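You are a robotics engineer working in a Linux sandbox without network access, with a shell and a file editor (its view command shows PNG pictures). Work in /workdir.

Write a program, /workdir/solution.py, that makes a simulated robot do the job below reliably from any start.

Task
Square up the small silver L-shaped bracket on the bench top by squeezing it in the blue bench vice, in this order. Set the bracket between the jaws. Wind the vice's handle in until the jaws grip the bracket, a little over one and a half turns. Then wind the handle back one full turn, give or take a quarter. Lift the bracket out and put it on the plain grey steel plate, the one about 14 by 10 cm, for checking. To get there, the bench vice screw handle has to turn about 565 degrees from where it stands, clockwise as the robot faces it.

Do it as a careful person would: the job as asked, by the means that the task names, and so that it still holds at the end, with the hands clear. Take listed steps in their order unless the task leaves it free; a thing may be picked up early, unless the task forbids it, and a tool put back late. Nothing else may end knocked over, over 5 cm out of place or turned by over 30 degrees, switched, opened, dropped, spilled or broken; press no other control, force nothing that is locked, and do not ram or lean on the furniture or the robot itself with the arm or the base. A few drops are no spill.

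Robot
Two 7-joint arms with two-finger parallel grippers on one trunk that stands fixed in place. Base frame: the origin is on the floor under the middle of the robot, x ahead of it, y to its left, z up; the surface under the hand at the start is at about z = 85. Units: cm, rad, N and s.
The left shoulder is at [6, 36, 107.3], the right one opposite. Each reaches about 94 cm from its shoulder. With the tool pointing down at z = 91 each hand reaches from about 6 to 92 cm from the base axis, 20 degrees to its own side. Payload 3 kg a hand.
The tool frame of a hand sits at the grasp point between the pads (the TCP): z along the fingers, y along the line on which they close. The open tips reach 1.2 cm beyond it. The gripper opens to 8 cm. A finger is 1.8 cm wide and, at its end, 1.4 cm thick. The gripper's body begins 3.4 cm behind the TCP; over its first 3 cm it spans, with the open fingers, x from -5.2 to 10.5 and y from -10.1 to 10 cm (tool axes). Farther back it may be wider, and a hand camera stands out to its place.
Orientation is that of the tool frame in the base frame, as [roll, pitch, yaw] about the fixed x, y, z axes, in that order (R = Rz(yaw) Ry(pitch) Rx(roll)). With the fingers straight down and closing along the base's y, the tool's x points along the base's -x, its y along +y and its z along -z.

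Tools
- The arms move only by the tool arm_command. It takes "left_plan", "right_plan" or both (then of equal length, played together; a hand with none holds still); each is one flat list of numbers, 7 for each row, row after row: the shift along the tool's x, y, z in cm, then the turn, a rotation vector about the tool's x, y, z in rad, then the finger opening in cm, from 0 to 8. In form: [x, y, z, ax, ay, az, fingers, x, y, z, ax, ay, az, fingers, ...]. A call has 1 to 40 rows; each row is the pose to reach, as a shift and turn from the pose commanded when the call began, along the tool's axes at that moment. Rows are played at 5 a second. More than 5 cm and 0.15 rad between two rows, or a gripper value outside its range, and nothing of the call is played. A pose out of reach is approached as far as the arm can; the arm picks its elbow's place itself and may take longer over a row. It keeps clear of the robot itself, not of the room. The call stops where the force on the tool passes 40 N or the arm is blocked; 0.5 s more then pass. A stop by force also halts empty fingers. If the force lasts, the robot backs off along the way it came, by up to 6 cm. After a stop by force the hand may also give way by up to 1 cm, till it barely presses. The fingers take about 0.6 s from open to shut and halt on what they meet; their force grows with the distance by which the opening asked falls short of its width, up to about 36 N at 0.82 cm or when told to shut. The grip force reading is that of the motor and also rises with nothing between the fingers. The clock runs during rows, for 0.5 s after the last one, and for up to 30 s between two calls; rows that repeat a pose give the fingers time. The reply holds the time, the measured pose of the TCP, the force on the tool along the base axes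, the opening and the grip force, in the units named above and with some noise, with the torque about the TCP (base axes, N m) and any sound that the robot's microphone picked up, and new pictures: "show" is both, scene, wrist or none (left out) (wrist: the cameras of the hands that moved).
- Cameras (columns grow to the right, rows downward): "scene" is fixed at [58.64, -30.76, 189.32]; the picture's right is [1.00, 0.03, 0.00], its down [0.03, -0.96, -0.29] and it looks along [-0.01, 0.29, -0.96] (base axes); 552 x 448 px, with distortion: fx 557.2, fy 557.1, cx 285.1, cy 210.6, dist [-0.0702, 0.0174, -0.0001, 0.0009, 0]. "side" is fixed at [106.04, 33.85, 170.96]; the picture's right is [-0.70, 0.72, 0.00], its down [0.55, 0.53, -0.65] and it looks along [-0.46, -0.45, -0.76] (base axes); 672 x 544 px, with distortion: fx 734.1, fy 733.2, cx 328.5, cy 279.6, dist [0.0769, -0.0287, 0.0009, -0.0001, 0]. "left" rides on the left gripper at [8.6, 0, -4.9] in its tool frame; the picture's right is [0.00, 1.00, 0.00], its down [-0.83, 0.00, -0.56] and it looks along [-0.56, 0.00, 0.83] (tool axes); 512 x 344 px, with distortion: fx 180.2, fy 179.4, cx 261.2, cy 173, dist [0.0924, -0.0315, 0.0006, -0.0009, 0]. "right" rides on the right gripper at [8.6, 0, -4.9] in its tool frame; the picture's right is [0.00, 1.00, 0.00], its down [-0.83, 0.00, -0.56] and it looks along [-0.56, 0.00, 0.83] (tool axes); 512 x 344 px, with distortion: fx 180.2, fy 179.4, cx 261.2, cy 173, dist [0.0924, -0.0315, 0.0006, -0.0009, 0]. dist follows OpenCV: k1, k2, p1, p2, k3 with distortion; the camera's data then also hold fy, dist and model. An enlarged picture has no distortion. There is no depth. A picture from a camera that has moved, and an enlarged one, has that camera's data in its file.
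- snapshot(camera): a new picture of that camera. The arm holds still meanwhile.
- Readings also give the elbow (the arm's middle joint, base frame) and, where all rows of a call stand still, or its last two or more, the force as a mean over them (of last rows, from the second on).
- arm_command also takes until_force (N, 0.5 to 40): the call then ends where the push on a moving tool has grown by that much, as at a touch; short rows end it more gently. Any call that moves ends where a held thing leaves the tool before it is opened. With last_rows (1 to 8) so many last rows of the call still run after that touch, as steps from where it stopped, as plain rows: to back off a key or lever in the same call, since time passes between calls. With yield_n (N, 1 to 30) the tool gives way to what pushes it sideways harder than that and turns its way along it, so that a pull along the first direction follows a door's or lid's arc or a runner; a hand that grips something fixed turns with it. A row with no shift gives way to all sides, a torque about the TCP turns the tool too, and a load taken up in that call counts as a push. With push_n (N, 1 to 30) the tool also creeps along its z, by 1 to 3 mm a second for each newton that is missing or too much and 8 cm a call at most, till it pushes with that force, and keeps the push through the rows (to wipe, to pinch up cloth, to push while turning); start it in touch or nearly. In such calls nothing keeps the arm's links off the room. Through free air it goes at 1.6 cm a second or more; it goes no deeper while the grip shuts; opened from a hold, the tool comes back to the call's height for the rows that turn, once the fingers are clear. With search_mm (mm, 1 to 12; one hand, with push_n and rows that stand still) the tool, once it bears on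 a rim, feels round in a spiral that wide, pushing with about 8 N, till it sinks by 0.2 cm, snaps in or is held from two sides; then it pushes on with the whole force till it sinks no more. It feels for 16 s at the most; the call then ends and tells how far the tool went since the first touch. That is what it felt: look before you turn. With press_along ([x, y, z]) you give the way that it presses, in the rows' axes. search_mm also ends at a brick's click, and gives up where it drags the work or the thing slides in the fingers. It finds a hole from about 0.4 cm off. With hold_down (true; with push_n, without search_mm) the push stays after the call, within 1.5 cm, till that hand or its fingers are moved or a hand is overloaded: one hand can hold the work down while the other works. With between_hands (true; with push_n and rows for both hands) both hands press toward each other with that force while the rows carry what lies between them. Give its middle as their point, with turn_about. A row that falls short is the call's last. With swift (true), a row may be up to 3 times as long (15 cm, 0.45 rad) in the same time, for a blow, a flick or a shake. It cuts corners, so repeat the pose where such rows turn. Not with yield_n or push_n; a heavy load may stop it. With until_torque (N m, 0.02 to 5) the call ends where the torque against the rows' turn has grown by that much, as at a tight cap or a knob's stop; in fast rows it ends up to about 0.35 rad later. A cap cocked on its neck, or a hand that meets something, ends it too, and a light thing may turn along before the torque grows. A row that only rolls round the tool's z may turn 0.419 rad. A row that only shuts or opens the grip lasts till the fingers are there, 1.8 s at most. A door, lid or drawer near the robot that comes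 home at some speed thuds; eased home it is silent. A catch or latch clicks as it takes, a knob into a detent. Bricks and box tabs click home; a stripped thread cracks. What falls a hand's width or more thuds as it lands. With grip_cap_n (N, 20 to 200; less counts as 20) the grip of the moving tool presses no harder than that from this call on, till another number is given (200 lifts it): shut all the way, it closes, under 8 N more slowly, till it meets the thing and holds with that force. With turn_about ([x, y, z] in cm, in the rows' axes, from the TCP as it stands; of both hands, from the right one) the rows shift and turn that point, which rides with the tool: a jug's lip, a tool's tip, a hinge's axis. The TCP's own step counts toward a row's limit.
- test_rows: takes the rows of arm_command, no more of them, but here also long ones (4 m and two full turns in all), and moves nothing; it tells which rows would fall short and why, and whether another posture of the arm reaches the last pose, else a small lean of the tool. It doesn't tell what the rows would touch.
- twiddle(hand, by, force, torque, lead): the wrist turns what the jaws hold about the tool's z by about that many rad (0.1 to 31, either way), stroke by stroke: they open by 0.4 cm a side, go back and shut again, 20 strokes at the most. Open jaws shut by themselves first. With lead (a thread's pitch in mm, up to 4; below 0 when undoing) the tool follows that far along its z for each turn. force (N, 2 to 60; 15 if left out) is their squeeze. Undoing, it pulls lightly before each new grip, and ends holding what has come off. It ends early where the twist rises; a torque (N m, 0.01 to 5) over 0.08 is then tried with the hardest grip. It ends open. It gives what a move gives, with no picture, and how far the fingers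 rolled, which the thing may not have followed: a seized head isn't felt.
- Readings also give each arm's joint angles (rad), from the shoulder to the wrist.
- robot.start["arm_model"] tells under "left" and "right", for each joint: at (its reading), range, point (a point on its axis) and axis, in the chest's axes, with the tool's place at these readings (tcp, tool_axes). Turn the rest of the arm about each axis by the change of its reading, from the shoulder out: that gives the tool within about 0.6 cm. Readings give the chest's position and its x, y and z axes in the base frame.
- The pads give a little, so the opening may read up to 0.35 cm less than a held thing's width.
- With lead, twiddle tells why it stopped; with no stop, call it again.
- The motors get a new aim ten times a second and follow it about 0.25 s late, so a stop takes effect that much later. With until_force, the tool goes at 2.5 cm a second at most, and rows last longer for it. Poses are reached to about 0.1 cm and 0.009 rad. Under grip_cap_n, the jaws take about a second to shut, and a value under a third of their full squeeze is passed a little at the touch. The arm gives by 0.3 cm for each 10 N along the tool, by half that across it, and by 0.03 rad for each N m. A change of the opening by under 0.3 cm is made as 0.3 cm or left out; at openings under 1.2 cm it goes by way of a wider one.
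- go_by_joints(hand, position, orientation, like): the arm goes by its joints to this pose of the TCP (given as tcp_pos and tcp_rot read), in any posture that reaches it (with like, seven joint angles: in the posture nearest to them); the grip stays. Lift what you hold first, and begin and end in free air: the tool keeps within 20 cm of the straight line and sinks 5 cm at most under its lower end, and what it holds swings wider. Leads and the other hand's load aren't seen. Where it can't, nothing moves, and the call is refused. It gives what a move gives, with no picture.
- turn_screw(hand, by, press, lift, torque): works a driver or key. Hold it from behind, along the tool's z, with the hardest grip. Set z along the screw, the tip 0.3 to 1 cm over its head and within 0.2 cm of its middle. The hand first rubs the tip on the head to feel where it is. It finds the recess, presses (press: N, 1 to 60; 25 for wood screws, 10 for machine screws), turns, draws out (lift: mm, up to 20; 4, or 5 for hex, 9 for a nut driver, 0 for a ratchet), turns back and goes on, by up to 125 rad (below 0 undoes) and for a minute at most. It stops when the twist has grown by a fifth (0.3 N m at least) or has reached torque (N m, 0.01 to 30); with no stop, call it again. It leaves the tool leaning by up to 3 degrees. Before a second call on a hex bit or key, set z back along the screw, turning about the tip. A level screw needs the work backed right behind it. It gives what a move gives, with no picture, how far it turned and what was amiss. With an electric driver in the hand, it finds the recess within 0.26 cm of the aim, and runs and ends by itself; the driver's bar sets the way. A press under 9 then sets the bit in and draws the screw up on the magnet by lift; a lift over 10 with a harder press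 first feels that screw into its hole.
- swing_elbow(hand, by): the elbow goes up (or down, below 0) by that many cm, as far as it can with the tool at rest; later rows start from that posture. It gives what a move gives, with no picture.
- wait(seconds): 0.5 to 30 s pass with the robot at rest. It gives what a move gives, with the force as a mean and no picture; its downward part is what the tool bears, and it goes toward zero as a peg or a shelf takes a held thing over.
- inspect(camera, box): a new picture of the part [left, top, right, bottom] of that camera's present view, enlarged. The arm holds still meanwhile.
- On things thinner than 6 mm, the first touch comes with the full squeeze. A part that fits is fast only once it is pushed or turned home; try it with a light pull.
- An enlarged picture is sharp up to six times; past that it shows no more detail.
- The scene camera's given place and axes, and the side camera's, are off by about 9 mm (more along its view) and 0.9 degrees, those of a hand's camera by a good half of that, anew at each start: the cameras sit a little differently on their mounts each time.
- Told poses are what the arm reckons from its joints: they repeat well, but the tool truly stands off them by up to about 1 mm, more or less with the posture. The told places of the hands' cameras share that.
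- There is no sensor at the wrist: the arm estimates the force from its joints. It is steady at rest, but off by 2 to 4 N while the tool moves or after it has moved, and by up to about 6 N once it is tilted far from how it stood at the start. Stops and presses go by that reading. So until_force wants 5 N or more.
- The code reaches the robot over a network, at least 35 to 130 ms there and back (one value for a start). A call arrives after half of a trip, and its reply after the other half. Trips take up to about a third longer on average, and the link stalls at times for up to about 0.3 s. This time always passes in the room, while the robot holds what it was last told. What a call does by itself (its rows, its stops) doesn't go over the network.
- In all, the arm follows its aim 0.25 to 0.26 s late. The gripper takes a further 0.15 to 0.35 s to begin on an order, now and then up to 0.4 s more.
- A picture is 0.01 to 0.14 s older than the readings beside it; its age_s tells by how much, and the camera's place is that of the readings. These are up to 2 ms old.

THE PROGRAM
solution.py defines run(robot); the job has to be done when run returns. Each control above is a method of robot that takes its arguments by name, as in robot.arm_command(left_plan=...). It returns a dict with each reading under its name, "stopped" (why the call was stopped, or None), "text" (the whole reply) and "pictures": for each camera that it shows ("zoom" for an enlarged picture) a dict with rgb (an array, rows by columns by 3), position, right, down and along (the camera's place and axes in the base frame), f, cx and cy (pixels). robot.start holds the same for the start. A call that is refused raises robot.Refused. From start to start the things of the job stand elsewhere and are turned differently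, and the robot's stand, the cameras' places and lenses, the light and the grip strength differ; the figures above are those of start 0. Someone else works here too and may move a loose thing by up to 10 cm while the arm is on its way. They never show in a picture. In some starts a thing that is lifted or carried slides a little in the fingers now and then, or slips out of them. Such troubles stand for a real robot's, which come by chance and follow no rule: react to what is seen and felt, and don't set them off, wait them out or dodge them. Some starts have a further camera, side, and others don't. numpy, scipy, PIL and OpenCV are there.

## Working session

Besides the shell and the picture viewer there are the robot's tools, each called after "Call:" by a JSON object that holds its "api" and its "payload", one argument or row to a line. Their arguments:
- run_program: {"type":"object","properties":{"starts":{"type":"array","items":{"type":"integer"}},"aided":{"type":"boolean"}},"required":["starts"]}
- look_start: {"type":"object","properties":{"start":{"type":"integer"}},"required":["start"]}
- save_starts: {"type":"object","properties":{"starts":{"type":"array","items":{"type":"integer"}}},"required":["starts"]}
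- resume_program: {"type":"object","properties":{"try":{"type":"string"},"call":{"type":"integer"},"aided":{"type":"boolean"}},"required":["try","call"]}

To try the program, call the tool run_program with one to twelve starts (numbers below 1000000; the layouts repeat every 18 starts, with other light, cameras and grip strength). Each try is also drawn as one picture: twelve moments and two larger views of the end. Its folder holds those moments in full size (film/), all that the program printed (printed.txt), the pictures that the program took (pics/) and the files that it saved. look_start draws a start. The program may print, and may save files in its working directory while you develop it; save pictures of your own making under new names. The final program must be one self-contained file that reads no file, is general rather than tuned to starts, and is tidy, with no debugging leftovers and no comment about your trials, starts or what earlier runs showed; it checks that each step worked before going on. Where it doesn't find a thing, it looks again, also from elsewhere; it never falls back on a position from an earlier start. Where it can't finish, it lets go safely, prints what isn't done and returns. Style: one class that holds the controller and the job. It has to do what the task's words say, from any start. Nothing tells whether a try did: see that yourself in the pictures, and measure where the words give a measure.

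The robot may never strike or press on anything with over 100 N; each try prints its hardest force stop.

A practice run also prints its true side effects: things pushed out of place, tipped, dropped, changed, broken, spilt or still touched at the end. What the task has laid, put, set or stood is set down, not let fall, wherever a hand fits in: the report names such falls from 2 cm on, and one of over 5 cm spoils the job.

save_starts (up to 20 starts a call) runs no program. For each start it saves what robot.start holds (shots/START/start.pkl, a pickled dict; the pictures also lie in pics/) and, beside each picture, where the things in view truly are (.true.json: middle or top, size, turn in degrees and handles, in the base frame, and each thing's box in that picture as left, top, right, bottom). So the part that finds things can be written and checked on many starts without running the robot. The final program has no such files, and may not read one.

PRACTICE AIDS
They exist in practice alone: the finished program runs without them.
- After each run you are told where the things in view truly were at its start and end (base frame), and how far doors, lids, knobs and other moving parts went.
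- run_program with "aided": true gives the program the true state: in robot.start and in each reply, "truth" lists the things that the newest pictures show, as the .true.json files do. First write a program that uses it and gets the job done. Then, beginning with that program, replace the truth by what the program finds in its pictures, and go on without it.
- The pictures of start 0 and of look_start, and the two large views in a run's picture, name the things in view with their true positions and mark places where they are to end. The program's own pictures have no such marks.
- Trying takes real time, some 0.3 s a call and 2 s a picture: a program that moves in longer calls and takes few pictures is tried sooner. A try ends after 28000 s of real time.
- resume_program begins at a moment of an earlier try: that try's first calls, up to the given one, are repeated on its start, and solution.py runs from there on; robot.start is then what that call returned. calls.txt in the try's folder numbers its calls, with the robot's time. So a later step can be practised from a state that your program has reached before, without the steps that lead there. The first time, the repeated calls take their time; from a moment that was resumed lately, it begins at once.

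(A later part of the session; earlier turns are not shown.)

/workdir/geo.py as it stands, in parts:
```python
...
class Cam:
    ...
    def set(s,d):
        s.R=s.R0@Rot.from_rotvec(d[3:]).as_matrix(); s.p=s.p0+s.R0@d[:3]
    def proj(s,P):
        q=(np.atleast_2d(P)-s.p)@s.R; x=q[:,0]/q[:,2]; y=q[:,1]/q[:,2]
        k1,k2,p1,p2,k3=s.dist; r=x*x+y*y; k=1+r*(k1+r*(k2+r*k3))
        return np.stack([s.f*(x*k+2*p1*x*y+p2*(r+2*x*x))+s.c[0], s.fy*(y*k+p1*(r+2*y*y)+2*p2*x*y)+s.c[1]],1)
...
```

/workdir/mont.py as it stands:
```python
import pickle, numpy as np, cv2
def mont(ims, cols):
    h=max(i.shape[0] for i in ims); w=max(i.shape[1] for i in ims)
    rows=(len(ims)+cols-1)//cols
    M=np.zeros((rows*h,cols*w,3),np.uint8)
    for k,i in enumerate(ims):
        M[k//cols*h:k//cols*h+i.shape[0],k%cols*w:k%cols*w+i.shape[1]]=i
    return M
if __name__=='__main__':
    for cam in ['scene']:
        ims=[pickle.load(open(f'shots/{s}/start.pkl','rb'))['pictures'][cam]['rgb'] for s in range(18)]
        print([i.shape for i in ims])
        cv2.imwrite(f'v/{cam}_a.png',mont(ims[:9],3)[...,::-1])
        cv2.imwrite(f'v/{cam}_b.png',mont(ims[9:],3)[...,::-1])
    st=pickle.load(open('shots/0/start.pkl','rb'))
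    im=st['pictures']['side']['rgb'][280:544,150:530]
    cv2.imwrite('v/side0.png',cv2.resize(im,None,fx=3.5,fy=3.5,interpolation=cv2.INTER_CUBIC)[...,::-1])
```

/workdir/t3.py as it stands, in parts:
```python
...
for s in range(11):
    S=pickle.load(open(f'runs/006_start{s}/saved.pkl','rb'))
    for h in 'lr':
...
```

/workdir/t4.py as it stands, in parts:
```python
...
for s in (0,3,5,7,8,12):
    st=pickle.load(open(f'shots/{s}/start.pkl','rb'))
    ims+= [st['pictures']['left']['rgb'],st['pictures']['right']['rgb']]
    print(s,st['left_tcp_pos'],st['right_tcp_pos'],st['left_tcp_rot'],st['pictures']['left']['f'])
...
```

View /workdir/v/a.png

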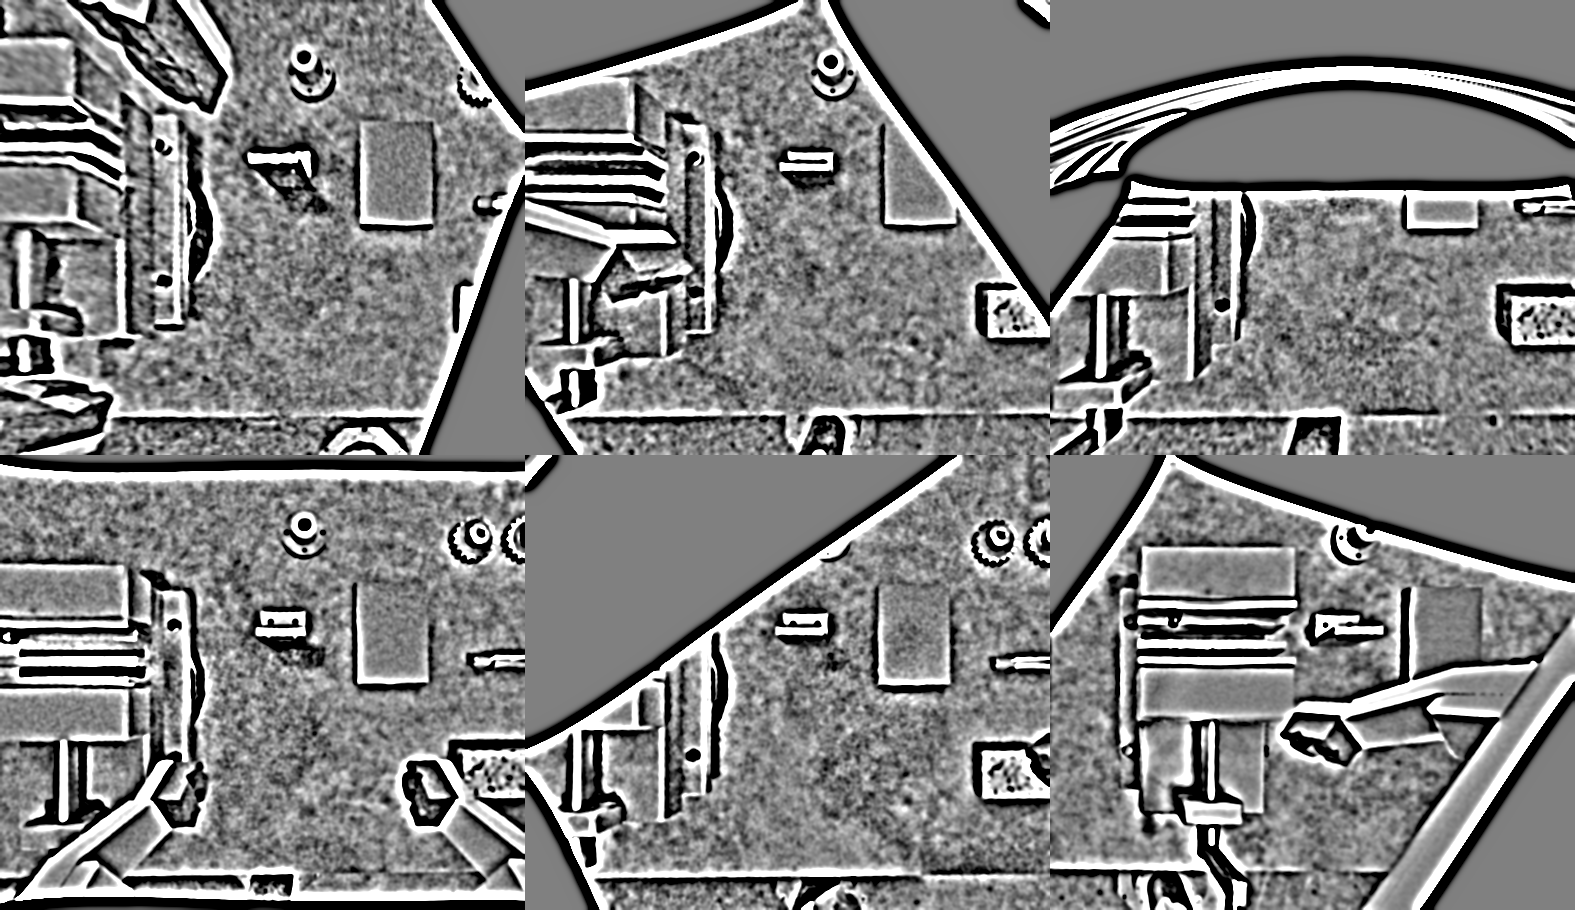

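View /workdir/v/b.png

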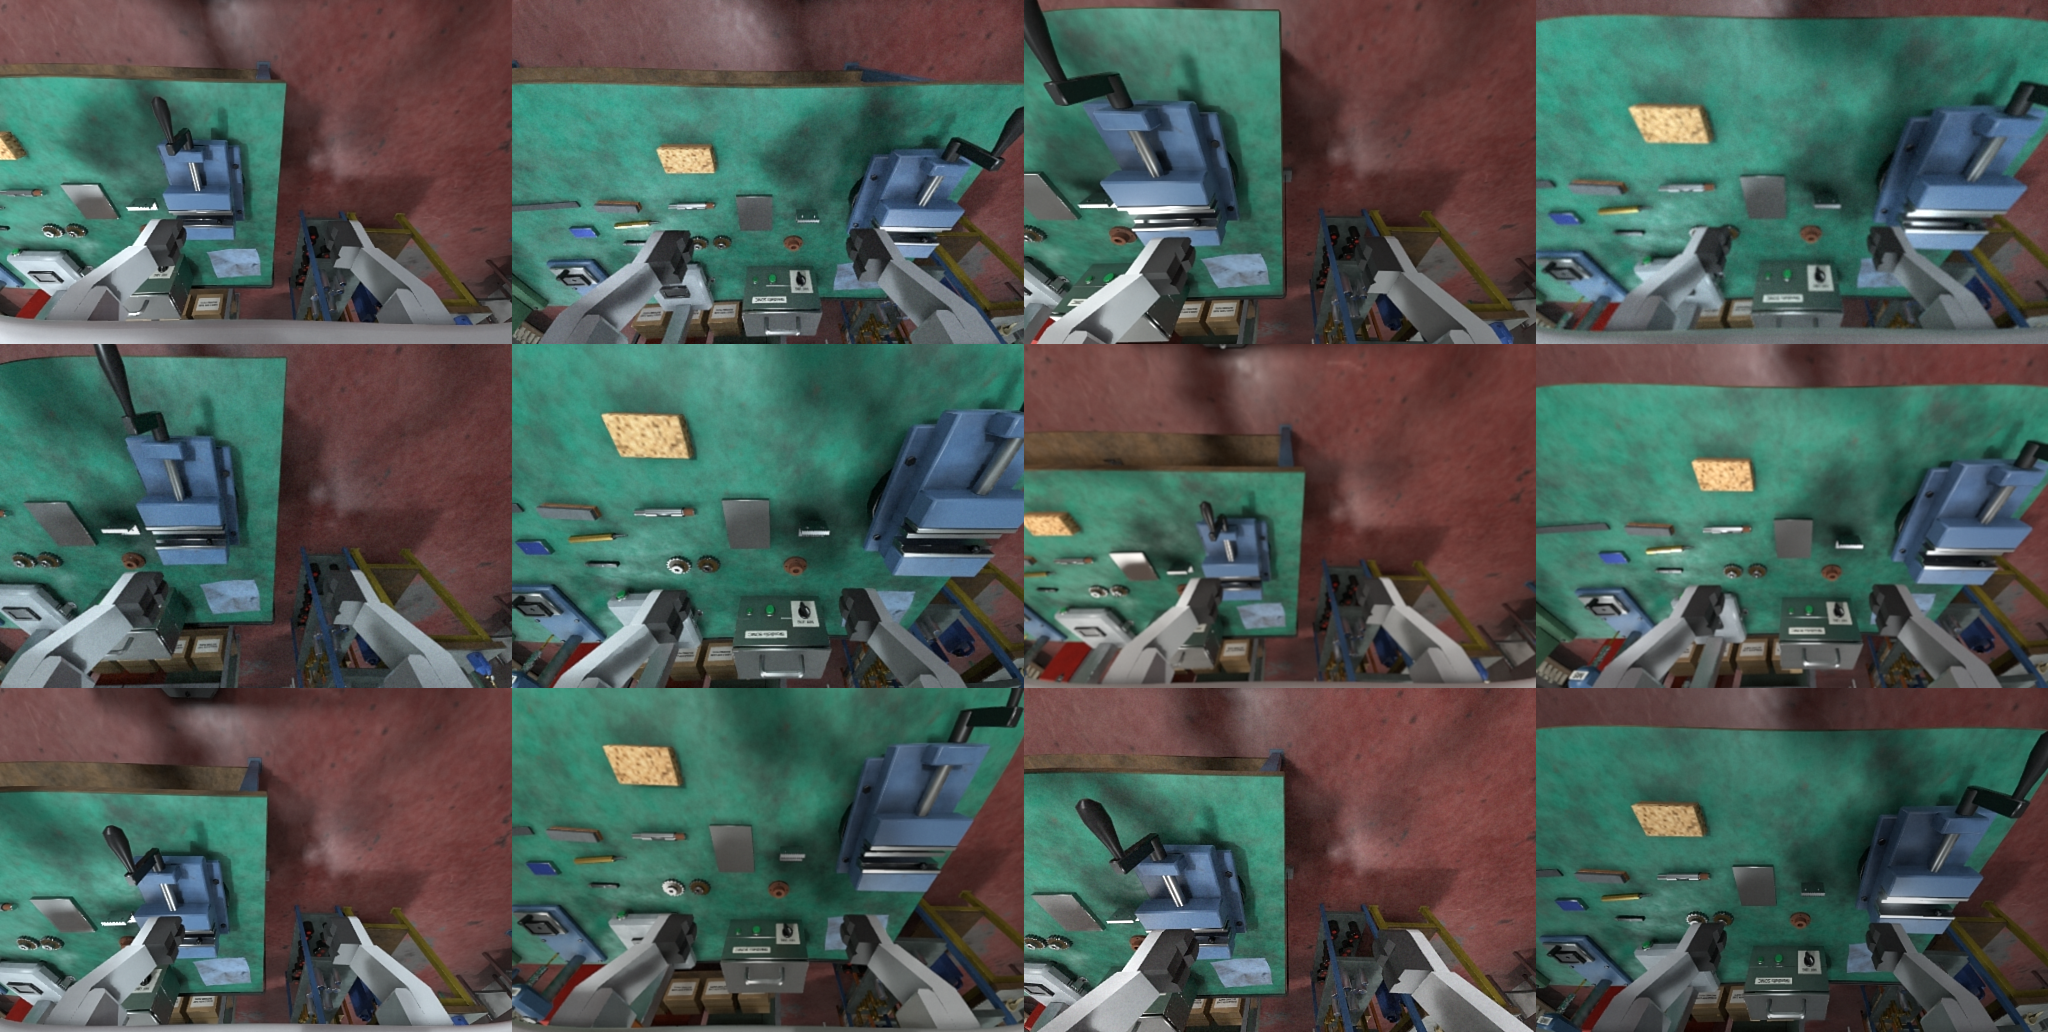

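```bash
cd /workdir; cat > cal.py <<'E'
import pickle,numpy as np,cv2,time
from geo import *
def green(rgb):
    f=cv2.GaussianBlur(rgb,(0,0),1).astype(np.float32)+4
    return (f[...,1]>1.25*f[...,0])&(f[...,1]>1.03*f[...,2])
def texture(c,x0,x1,y0,y1,z,k):
    X,Y=np.meshgrid(np.arange(x0,x1,1/k),np.arange(y0,y1,1/k),indexing='ij')
    P=np.c_[X.ravel(),Y.ravel(),np.full(X.size,z)]
    q=(P-c.p)@c.R
    uv=c.proj(P); uv[(q[:,2]<=0)|(np.hypot(q[:,0],q[:,1])>1.45*q[:,2])]=-9
    uv=uv.astype(np.float32).reshape(*X.shape,2)
    m=cv2.erode(green(c.rgb).astype(np.uint8),np.ones((5,5)),borderValue=0)
    m=cv2.remap(m,uv,None,cv2.INTER_NEAREST).astype(np.float32)
    g=np.log(cv2.remap(c.rgb.astype(np.float32)@np.float32([.3,.5,.2]),uv,None,cv2.INTER_LINEAR)+8)
    bl=lambda s:cv2.GaussianBlur(g*m,(0,0),s*k)/(cv2.GaussianBlur(m,(0,0),s*k)+1e-3)
    return np.clip(bl(.22)-bl(1.0),-.06,.06)*m,m
def calib(groups,box,z=85.,k=5,verbose=False,fixz=False):
    cams=[[Cam(p) for p in g] for g in groups]
    al=[(gi,c) for gi,g in enumerate(cams) for c in g]
    x=np.zeros(6*len(groups)+1); sig=np.array(([.6]*3+[.01]*3)*len(groups)+[.001 if fixz else 2.])
    def put(x):
        for gi,c in al: c.set(x[6*gi:6*gi+6])
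    for reach,fs in ((3.5,.3),(1.,.1),(.6,.05)):
        put(x); T=[texture(c,*box,z+x[-1],k) for _,c in al]
        w=int(3.5*k); r=int(reach*k); M=[]
        for i in range(len(al)):
            for j in range(i):
                A,B=[],[]
                for u in range(w+r,T[i][0].shape[0]-w-r-1,w):
                    for v in range(w+r,T[i][0].shape[1]-w-r-1,w):
                        s=np.s_[u-w:u+w+1,v-w:v+w+1]
                        if min(T[i][1][s].mean(),T[j][1][s].mean())<.85: continue
                        S=cv2.matchTemplate(T[j][0][u-w-r:u+w+r+1,v-w-r:v+w+r+1],T[i][0][s],cv2.TM_CCOEFF_NORMED)
                        a,b=np.unravel_index(S.argmax(),S.shape)
                        if S[a,b]<.4 or not(0<a<2*r and 0<b<2*r): continue
                        da=(S[a+1,b]-S[a-1,b])/(2*(2*S[a,b]-S[a+1,b]-S[a-1,b])); db=(S[a,b+1]-S[a,b-1])/(2*(2*S[a,b]-S[a,b+1]-S[a,b-1]))
                        A.append([box[0]+u/k,box[2]+v/k,z+x[-1]]); B.append([box[0]+(u+a-r+da)/k,box[2]+(v+b-r+db)/k,z+x[-1]])
                if A:
                    ci,cj=al[i][1],al[j][1]
                    M.append((ci,cj,(np.array(A)-ci.p)@ci.R,(np.array(B)-cj.p)@cj.R))
        def res(x):
            put(x); out=[]
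            for ci,cj,a,b in M:
                ra=a@ci.R.T; rb=b@cj.R.T; zz=z+x[-1]
                out.append((ci.p+ra*((zz-ci.p[2])/ra[:,2:])-cj.p-rb*((zz-cj.p[2])/rb[:,2:]))[:,:2].ravel())
            return np.concatenate(out+[x/sig*fs*.5])
        r_=least_squares(res,x,loss='cauchy',f_scale=fs,x_scale=sig); x=r_.x
    e=r_.fun[:-len(x)]
    if verbose:
        cov=np.sqrt(np.diag(np.linalg.inv(r_.jac.T@r_.jac)))*np.median(abs(e))*1.5
        for gi in range(len(groups)): print('   ',x[6*gi:6*gi+3].round(2),np.degrees(x[6*gi+3:6*gi+6]).round(2),'z',round(z+x[-1],2),'n',len(e)//2,'med',np.median(abs(e)).round(3),'sd',cov[6*gi:6*gi+3].round(2),np.degrees(cov[6*gi+3:6*gi+6]).round(2),cov[-1].round(2))
    return x
if __name__=='__main__':
    for s in (0,1,3,5,7):
        d=pickle.load(open(f'runs/006_start{s}/saved.pkl','rb')); st=pickle.load(open(f'shots/{s}/start.pkl','rb'))['pictures']
        L=[d['lc%d'%i] for i in range(5)]; R=[d['rc%d'%i] for i in range(5)]
        print(s); t=time.time(); box=(45,110,-55,35)
        calib([R],box,verbose=True); print(time.time()-t)
        calib([R+[st['right']]],box,verbose=True)
        calib([L+[st['left']]],box,verbose=True)
        calib([R+[st['right']],L+[st['left']]],box,verbose=True)
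E
python3 cal.py
```

```text
0
    [0.17 0.46 0.42] [0.11 0.54 0.32] z 84.97 n 741 med 0.045 sd [0.02 0.02 0.02] [0.03 0.02 0.02] 0.02
1.0312457084655762
    [0.15 0.47 0.42] [0.12 0.56 0.31] z 84.99 n 1175 med 0.049 sd [0.01 0.01 0.01] [0.01 0.02 0.02] 0.02
    [ 0.44  0.73 -0.54] [-0.07 -0.28 -0.54] z 84.99 n 605 med 0.034 sd [0.01 0.01 0.01] [0.01 0.01 0.01] 0.02
    [0.17 0.49 0.34] [0.13 0.54 0.33] z 85.0 n 3334 med 0.048 sd [0.01 0.01 0.01] [0.01 0.01 0.01] 0.01
    [ 0.43  0.75 -0.5 ] [-0.05 -0.28 -0.52] z 85.0 n 3334 med 0.048 sd [0.01 0.01 0.01] [0.01 0.01 0.  ] 0.01
1
    [-0.48  0.   -1.18] [ 0.18  0.08 -0.05] z 84.85 n 795 med 0.044 sd [0.02 0.02 0.01] [0.03 0.02 0.02] 0.02
0.9446966648101807
    [-0.5  -0.02 -1.2 ] [ 0.14  0.13 -0.03] z 84.87 n 1293 med 0.046 sd [0.01 0.01 0.01] [0.01 0.02 0.02] 0.02
    [ 0.1   0.3  -0.61] [ 0.31  0.13 -0.15] z 84.88 n 589 med 0.05 sd [0.01 0.02 0.02] [0.01 0.01 0.01] 0.03
    [-0.44  0.   -1.24] [0.14 0.03 0.09] z 84.92 n 3391 med 0.062 sd [0.01 0.01 0.01] [0.02 0.02 0.01] 0.01
    [ 0.11  0.36 -0.5 ] [0.37 0.08 0.01] z 84.92 n 3391 med 0.062 sd [0.01 0.01 0.01] [0.01 0.01 0.01] 0.01
3
    [-0.12  0.17 -0.71] [-0.46  0.25  0.04] z 84.91 n 746 med 0.052 sd [0.02 0.03 0.02] [0.04 0.03 0.03] 0.02
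0.9189016819000244
    [-0.12  0.15 -0.71] [-0.49  0.26  0.05] z 84.91 n 1207 med 0.055 sd [0.01 0.02 0.02] [0.02 0.02 0.02] 0.02
    [0.52 0.23 0.8 ] [-0.18  0.17  0.03] z 85.0 n 447 med 0.053 sd [0.01 0.02 0.02] [0.02 0.02 0.02] 0.04
    [-0.11  0.16 -0.77] [-0.48  0.25 -0.  ] z 84.88 n 2900 med 0.06 sd [0.01 0.02 0.01] [0.02 0.02 0.02] 0.01
    [0.53 0.19 0.86] [-0.18  0.18 -0.  ] z 84.88 n 2900 med 0.06 sd [0.01 0.01 0.01] [0.01 0.01 0.01] 0.01
5
    [ 0.45 -0.39  0.11] [ 0.19  0.43 -0.05] z 85.02 n 830 med 0.053 sd [0.02 0.02 0.02] [0.03 0.03 0.02] 0.02
0.9407238960266113
    [ 0.42 -0.39  0.09] [ 0.19  0.47 -0.03] z 85.02 n 1336 med 0.056 sd [0.01 0.02 0.02] [0.02 0.02 0.02] 0.02
    [0.94 0.51 0.73] [-0.33 -0.24  0.32] z 84.88 n 563 med 0.045 sd [0.01 0.01 0.02] [0.01 0.02 0.02] 0.02
    [ 0.43 -0.38  0.11] [0.21 0.45 0.04] z 84.97 n 3134 med 0.057 sd [0.01 0.01 0.01] [0.01 0.01 0.01] 0.01
    [0.86 0.52 0.74] [-0.34 -0.11  0.17] z 84.97 n 3134 med 0.057 sd [0.01 0.01 0.01] [0.01 0.01 0.01] 0.01
7
    [ 0.05 -0.31 -0.15] [-0.35  0.14  0.12] z 84.88 n 801 med 0.043 sd [0.01 0.02 0.01] [0.02 0.02 0.02] 0.02
0.9764304161071777
    [ 0.06 -0.33 -0.13] [-0.4   0.13  0.14] z 84.89 n 1352 med 0.044 sd [0.01 0.01 0.01] [0.01 0.01 0.01] 0.01
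    [-0.15 -0.32 -0.95] [-0.44 -0.11  0.15] z 84.9 n 713 med 0.043 sd [0.01 0.01 0.02] [0.01 0.01 0.01] 0.02
    [ 0.05 -0.33 -0.15] [-0.4   0.13  0.15] z 84.9 n 3979 med 0.051 sd [0.01 0.01 0.01] [0.01 0.01 0.01] 0.01
    [-0.13 -0.3  -0.92] [-0.42 -0.14  0.22] z 84.9 n 3979 med 0.051 sd [0.01 0.01 0.01] [0.01 0.01 0.01] 0.01
```

```bash
cd /workdir; cat > t5.py <<'E'
import pickle,numpy as np,cv2
from mont import mont
ims=[]
for s in range(12):
    try: d=pickle.load(open(f'runs/006_start{s}/saved.pkl','rb'))
    except Exception as e: print(s,e); continue
    print(s,[k for k in d if k[:2] not in('lc','rc','lv')])
    for n in {0:['pre0','at','lost'],1:['pre0','grip','in2','seat','seat2'],2:['seat','seat2','end'],4:['pre0','seat2','out0','lost'],9:['pre0']}.get(s,[]):
        if n in d:
            im=np.ascontiguousarray(d[n]['rgb']).copy(); cv2.putText(im,f'{s} {n}',(4,14),0,.5,(255,255,0),1); ims.append(im[:400])
cv2.imwrite('v/a.png',mont(ims,4)[...,::-1])
E
python3 t5.py
```

```text
0 ['x', 'pre0', 'at', 'grip', 'in0', 'in1', 'lost']
1 ['x', 'pre0', 'at', 'grip', 'in0', 'in1', 'in2', 'seat', 'seat2', 'out0', 'out1', 'out2', 'end']
2 ['x', 'pre0', 'at', 'grip', 'in0', 'in1', 'in2', 'seat', 'seat2', 'out0', 'out1', 'out2', 'end']
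3 ['x', 'pre0', 'at']
4 ['x', 'pre0', 'at', 'grip', 'in0', 'in1', 'in2', 'seat', 'seat2', 'out0', 'out1', 'lost']
5 ['x', 'pre0', 'at', 'grip', 'in0', 'in1', 'lost']
6 ['x', 'pre0', 'at', 'grip', 'in0', 'in1', 'in2', 'seat', 'seat2', 'out0', 'out1', 'out2', 'end']
7 []
8 ['x', 'pre0', 'at', 'grip', 'in0', 'in1', 'in2', 'seat', 'seat2', 'out0', 'out1', 'out2', 'end']
9 ['x', 'pre0', 'at', 'grip', 'in0', 'lost']
10 []
11 [Errno 2] No such file or directory: 'runs/006_start11/saved.pkl'
```

View /workdir/v/a.png

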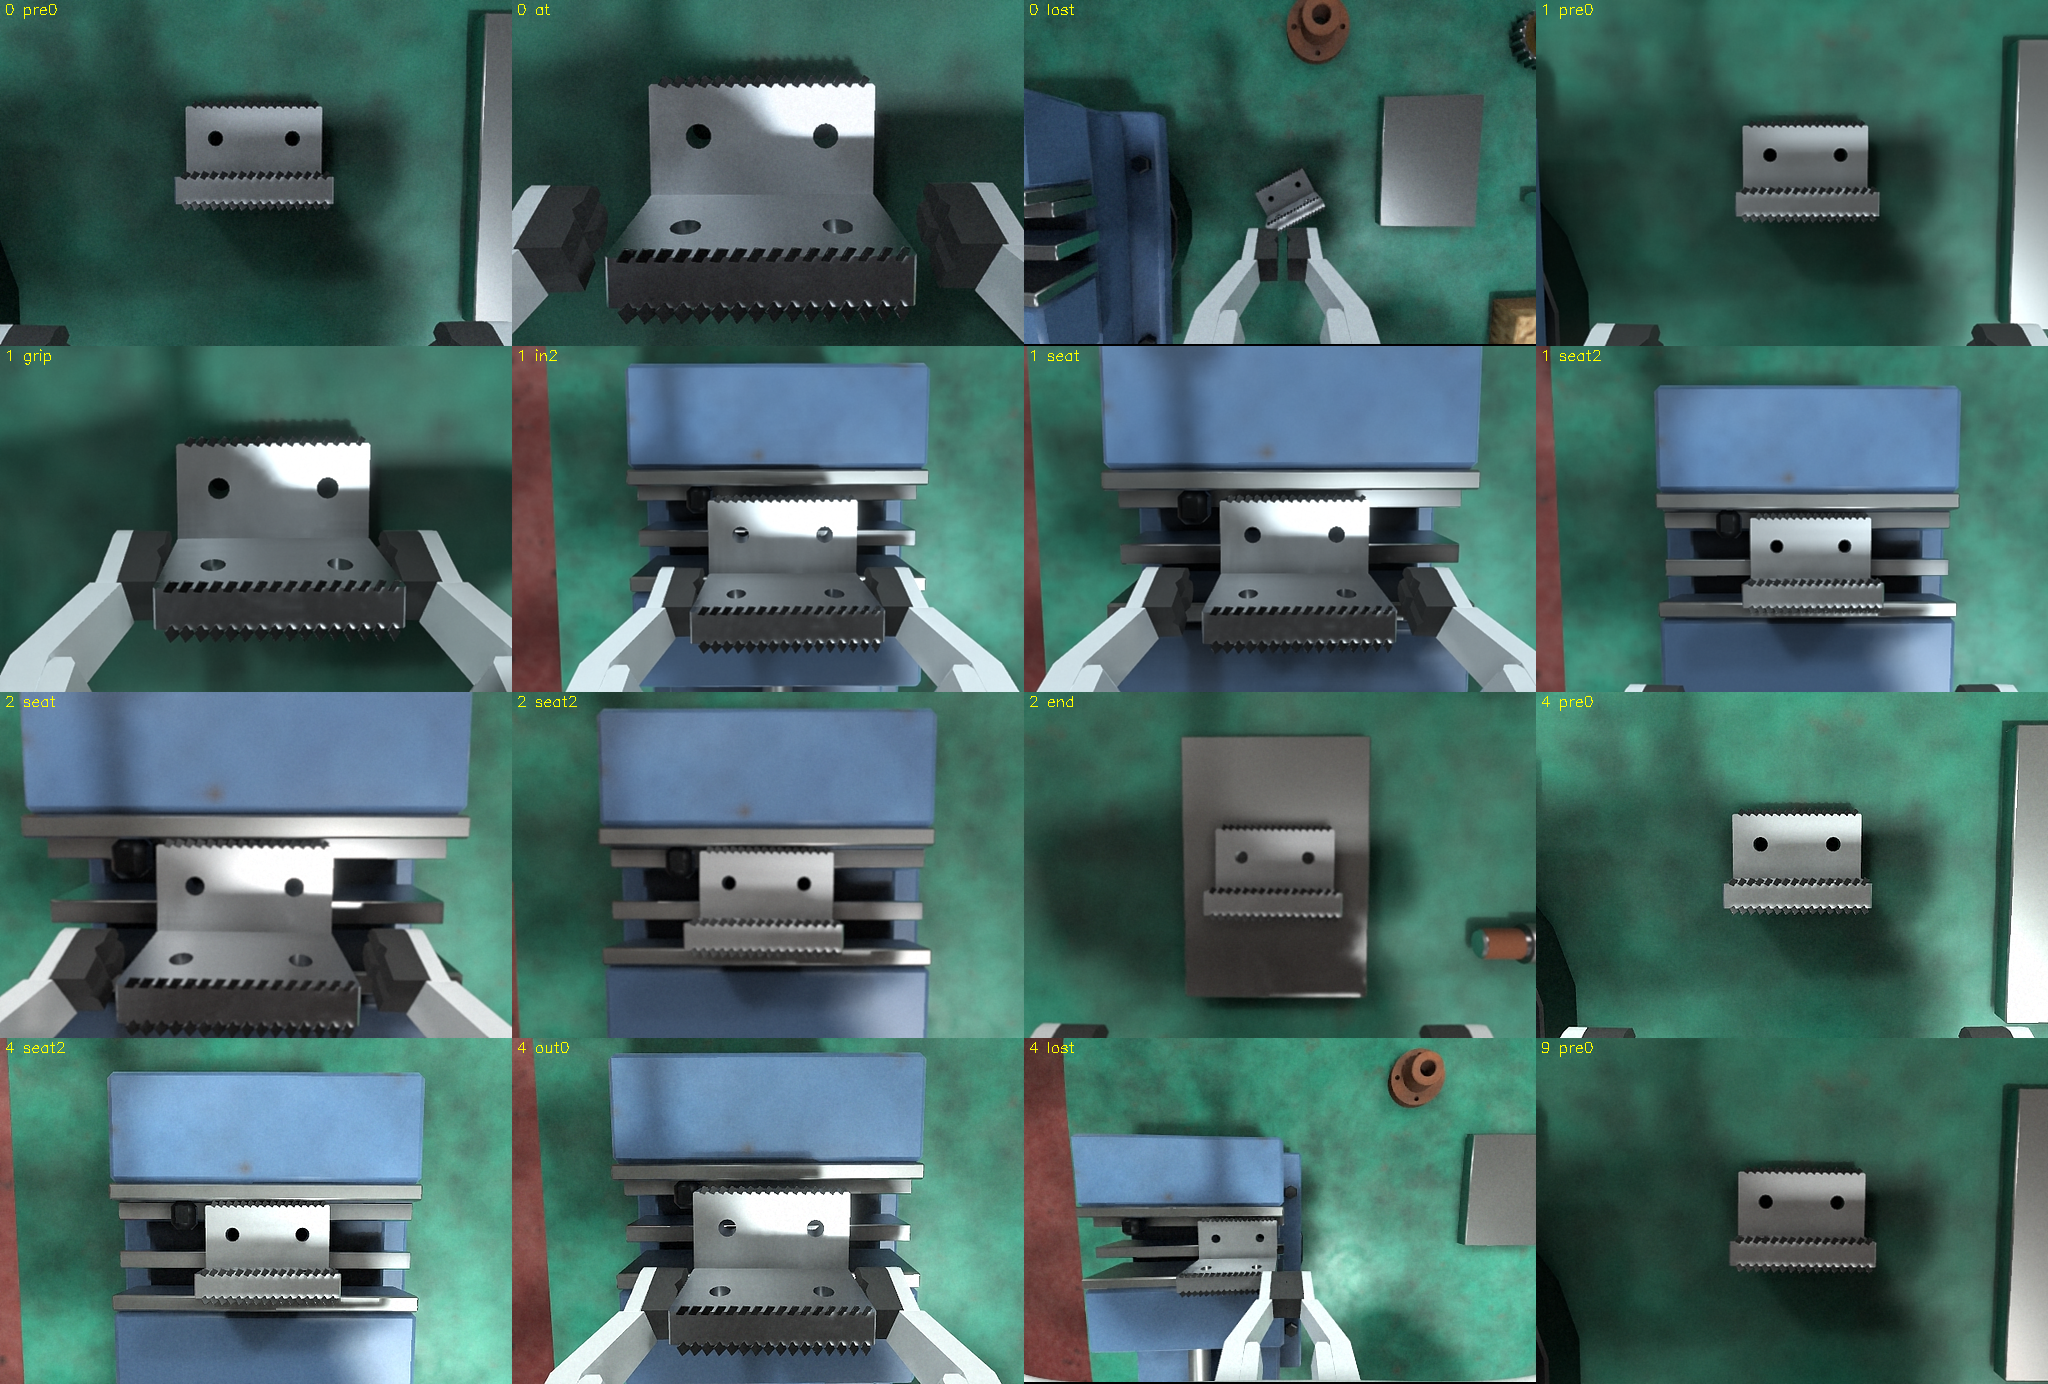

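```bash
cd /workdir; df -h . | tail -1; head -12 runs/006_start0/calls.txt | cut -c1-200; cat runs/006_start0/pics/015_zoom.json; echo; cat runs/006_start0/pics/013_left.json; echo; python3 - <<'E'
import pickle,numpy as np
d=pickle.load(open('runs/006_start0/saved.pkl','rb'))
for n in ('pre0','at','x'):
    p=d[n]; R=np.stack([p['right'],p['down'],p['along']],1); print({k:v for k,v in p.items() if k not in('rgb','truth','tool')}); print((p['tool'][1].T@R).round(3), (p['tool'][1].T@(p['position']-p['tool'][0])).round(3))
d=pickle.load(open('runs/003_start0/saved.pkl','rb')); print(list(d))
st=pickle.load(open('shots/0/start.pkl','rb')); print(st.keys()); print(st['arm_model'])
E
```

```text
/dev/vda        252G  1.8G   80G   3% /
1 1.2 s arm_command
2 4.1 s arm_command
3 4.2 s snapshot
4 6.7 s arm_command
5 6.8 s snapshot
6 9.3 s arm_command
7 9.3 s snapshot
8 11.3 s arm_command
9 11.4 s snapshot
10 14.6 s arm_command
11 14.7 s snapshot
12 16.6 s arm_command
{"position": [78.06, 9.96, 115.48], "right": [0.0028, -1.0, -0.0015], "down": [-0.997, -0.0029, 0.0772], "along": [-0.0772, 0.0013, -0.997], "f": 368.5, "cx": 265.2, "cy": 225.5, "age_s": 0.042}
{"position": [72.63, 18.66, 119.97], "right": [-0.5757, -0.8176, -0.001], "down": [-0.8076, 0.5684, 0.1569], "along": [-0.1277, 0.0911, -0.9876], "f": 180.2, "cx": 261.2, "cy": 173.0, "fy": 179.4, "dist": [0.0924, -0.0315, 0.0006, -0.0009, 0], "model": "radial", "age_s": 0.047}
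{'position': array([ 85.01, -10.85, 105.22]), 'right': array([ 0.0049, -1.    ,  0.0022]), 'down': array([-0.9968, -0.0047,  0.08  ]), 'along': array([-0.08  , -0.0026, -0.9968]), 'f': 425.0, 'cx': 258.2, 'cy': 193.3, 'age_s': 0.045, 'gap': 7.99}
[[ 0.    -0.826 -0.563]
 [ 1.    -0.     0.001]
 [-0.001 -0.563  0.826]] [ 8.523 -0.032 -4.857]
{'position': array([ 88.49, -10.95,  96.25]), 'right': array([ 0.0039, -1.    ,  0.0011]), 'down': array([-0.9974, -0.0037,  0.0711]), 'along': array([-0.0711, -0.0014, -0.9974]), 'f': 377.0, 'cx': 256.0, 'cy': 69.1, 'age_s': 0.04, 'gap': 7.99}
[[ 0.    -0.826 -0.563]
 [ 1.     0.     0.001]
 [-0.    -0.563  0.826]] [ 8.543 -0.027 -4.84 ]
{'position': array([ 72.6 , -18.72, 119.99]), 'right': array([ 0.5755, -0.8179,  0.0021]), 'down': array([-0.808 , -0.5681,  0.1567]), 'along': array([-0.127 , -0.0918, -0.9877]), 'f': 180.2, 'cx': 261.2, 'cy': 173.0, 'fy': 179.4, 'dist': array([ 0.0924, -0.0315,  0.0006, -0.0009,  0.    ]), 'model': 'radial', 'age_s': 0.019, 'gap': 7.99}
[[ 0.002 -0.826 -0.563]
 [ 1.     0.002  0.001]
 [ 0.    -0.563  0.826]] [ 8.55  -0.073 -4.844]
['l1', 'l1z0', 'l2', 'l2z0', 'l2z1', 'l3', 'l3z0', 'l4', 'l4z0', 'l5', 'l5z0', 'l6', 'l6z0', 'l7', 'l7z0', 'l8', 'l8z0', 'f8', 'f8z0', 'f8z1', 'f8z2', 'f8z3', 'f4', 'f4z0', 'f0', 'f0z0', 'hand', 'b1', 'b1z0', 'b2', 'b2z0', 'hand2', 'hand3']
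dict_keys(['stopped', 'text', 'time_s', 'left_tcp_pos', 'left_tcp_rot', 'left_ft_force', 'left_wrist_torque', 'left_finger_gap', 'left_gripper_force', 'left_joint angles', 'left_elbow', 'right_tcp_pos', 'right_tcp_rot', 'right_ft_force', 'right_wrist_torque', 'right_finger_gap', 'right_gripper_force', 'right_joint angles', 'right_elbow', 'chest position', 'chest axes', 'pictures', 'arm_model'])
{'left': {'at': [0.14137, -0.25744, 0.08779, 1.96838, 0.02251, 1.42995, 0.22323], 'range': [[-2.86234, 2.86234], [-1.72788, 1.72788], [-2.86234, 2.86234], [0.10472, 3.03687], [-2.86234, 2.86234], [-0.57596, 3.12414], [-3.64774, 2.07694]], 'point': [[6.0, 36.0, 0.0], [6.0, 36.0, 0.0], [-1.96, 37.13, 30.56], [5.8, 35.3, 32.65], [43.97, 26.45, 35.42], [43.97, 26.45, 35.42], [52.55, 24.5, 24.71]], 'axis': [[0.0, 0.0, -1.0], [0.1409, 0.99, 0.0], [0.252, -0.0359, -0.9671], [0.2243, 0.9743, 0.0223], [-0.9655, 0.219, 0.1407], [0.2212, 0.9752, 0.0001], [0.0002, -0.0001, 1.0]], 'slides': [False, False, False, False, False, False, False], 'tcp': [52.55, 24.51, 14.71], 'tool_axes': [[-1.0, -0.0001, 0.0002], [-0.0001, 1.0, 0.0001], [-0.0002, 0.0001, -1.0]]}, 'right': {'at': [0.15324, -0.24749, 0.13771, 2.04762, 0.03421, 1.33937, 0.27873], 'range': [[-2.86234, 2.86234], [-1.72788, 1.72788], [-2.86234, 2.86234], [0.10472, 3.03687], [-2.86234, 2.86234], [-0.57596, 3.12414], [-3.64774, 2.07694]], 'point': [[6.0, -36.0, 0.0], [6.0, -36.0, 0.0], [-1.65, -37.18, 30.64], [6.01, -34.85, 32.64], [43.68, -23.76, 31.86], [43.68, -23.76, 31.86], [52.14, -21.34, 21.16]], 'axis': [[0.0, 0.0, 1.0], [-0.1527, 0.9883, 0.0], [-0.2421, -0.0374, 0.9695], [-0.2829, 0.9586, -0.0336], [0.9357, 0.2681, -0.2293], [-0.2755, 0.9613, -0.0003], [0.0, -0.0003, -1.0]], 'slides': [False, False, False, False, False, False, False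], 'tcp': [52.14, -21.35, 11.16], 'tool_axes': [[-1.0, -0.0004, 0.0], [-0.0004, 1.0, -0.0003], [0.0, -0.0003, -1.0]]}}
```

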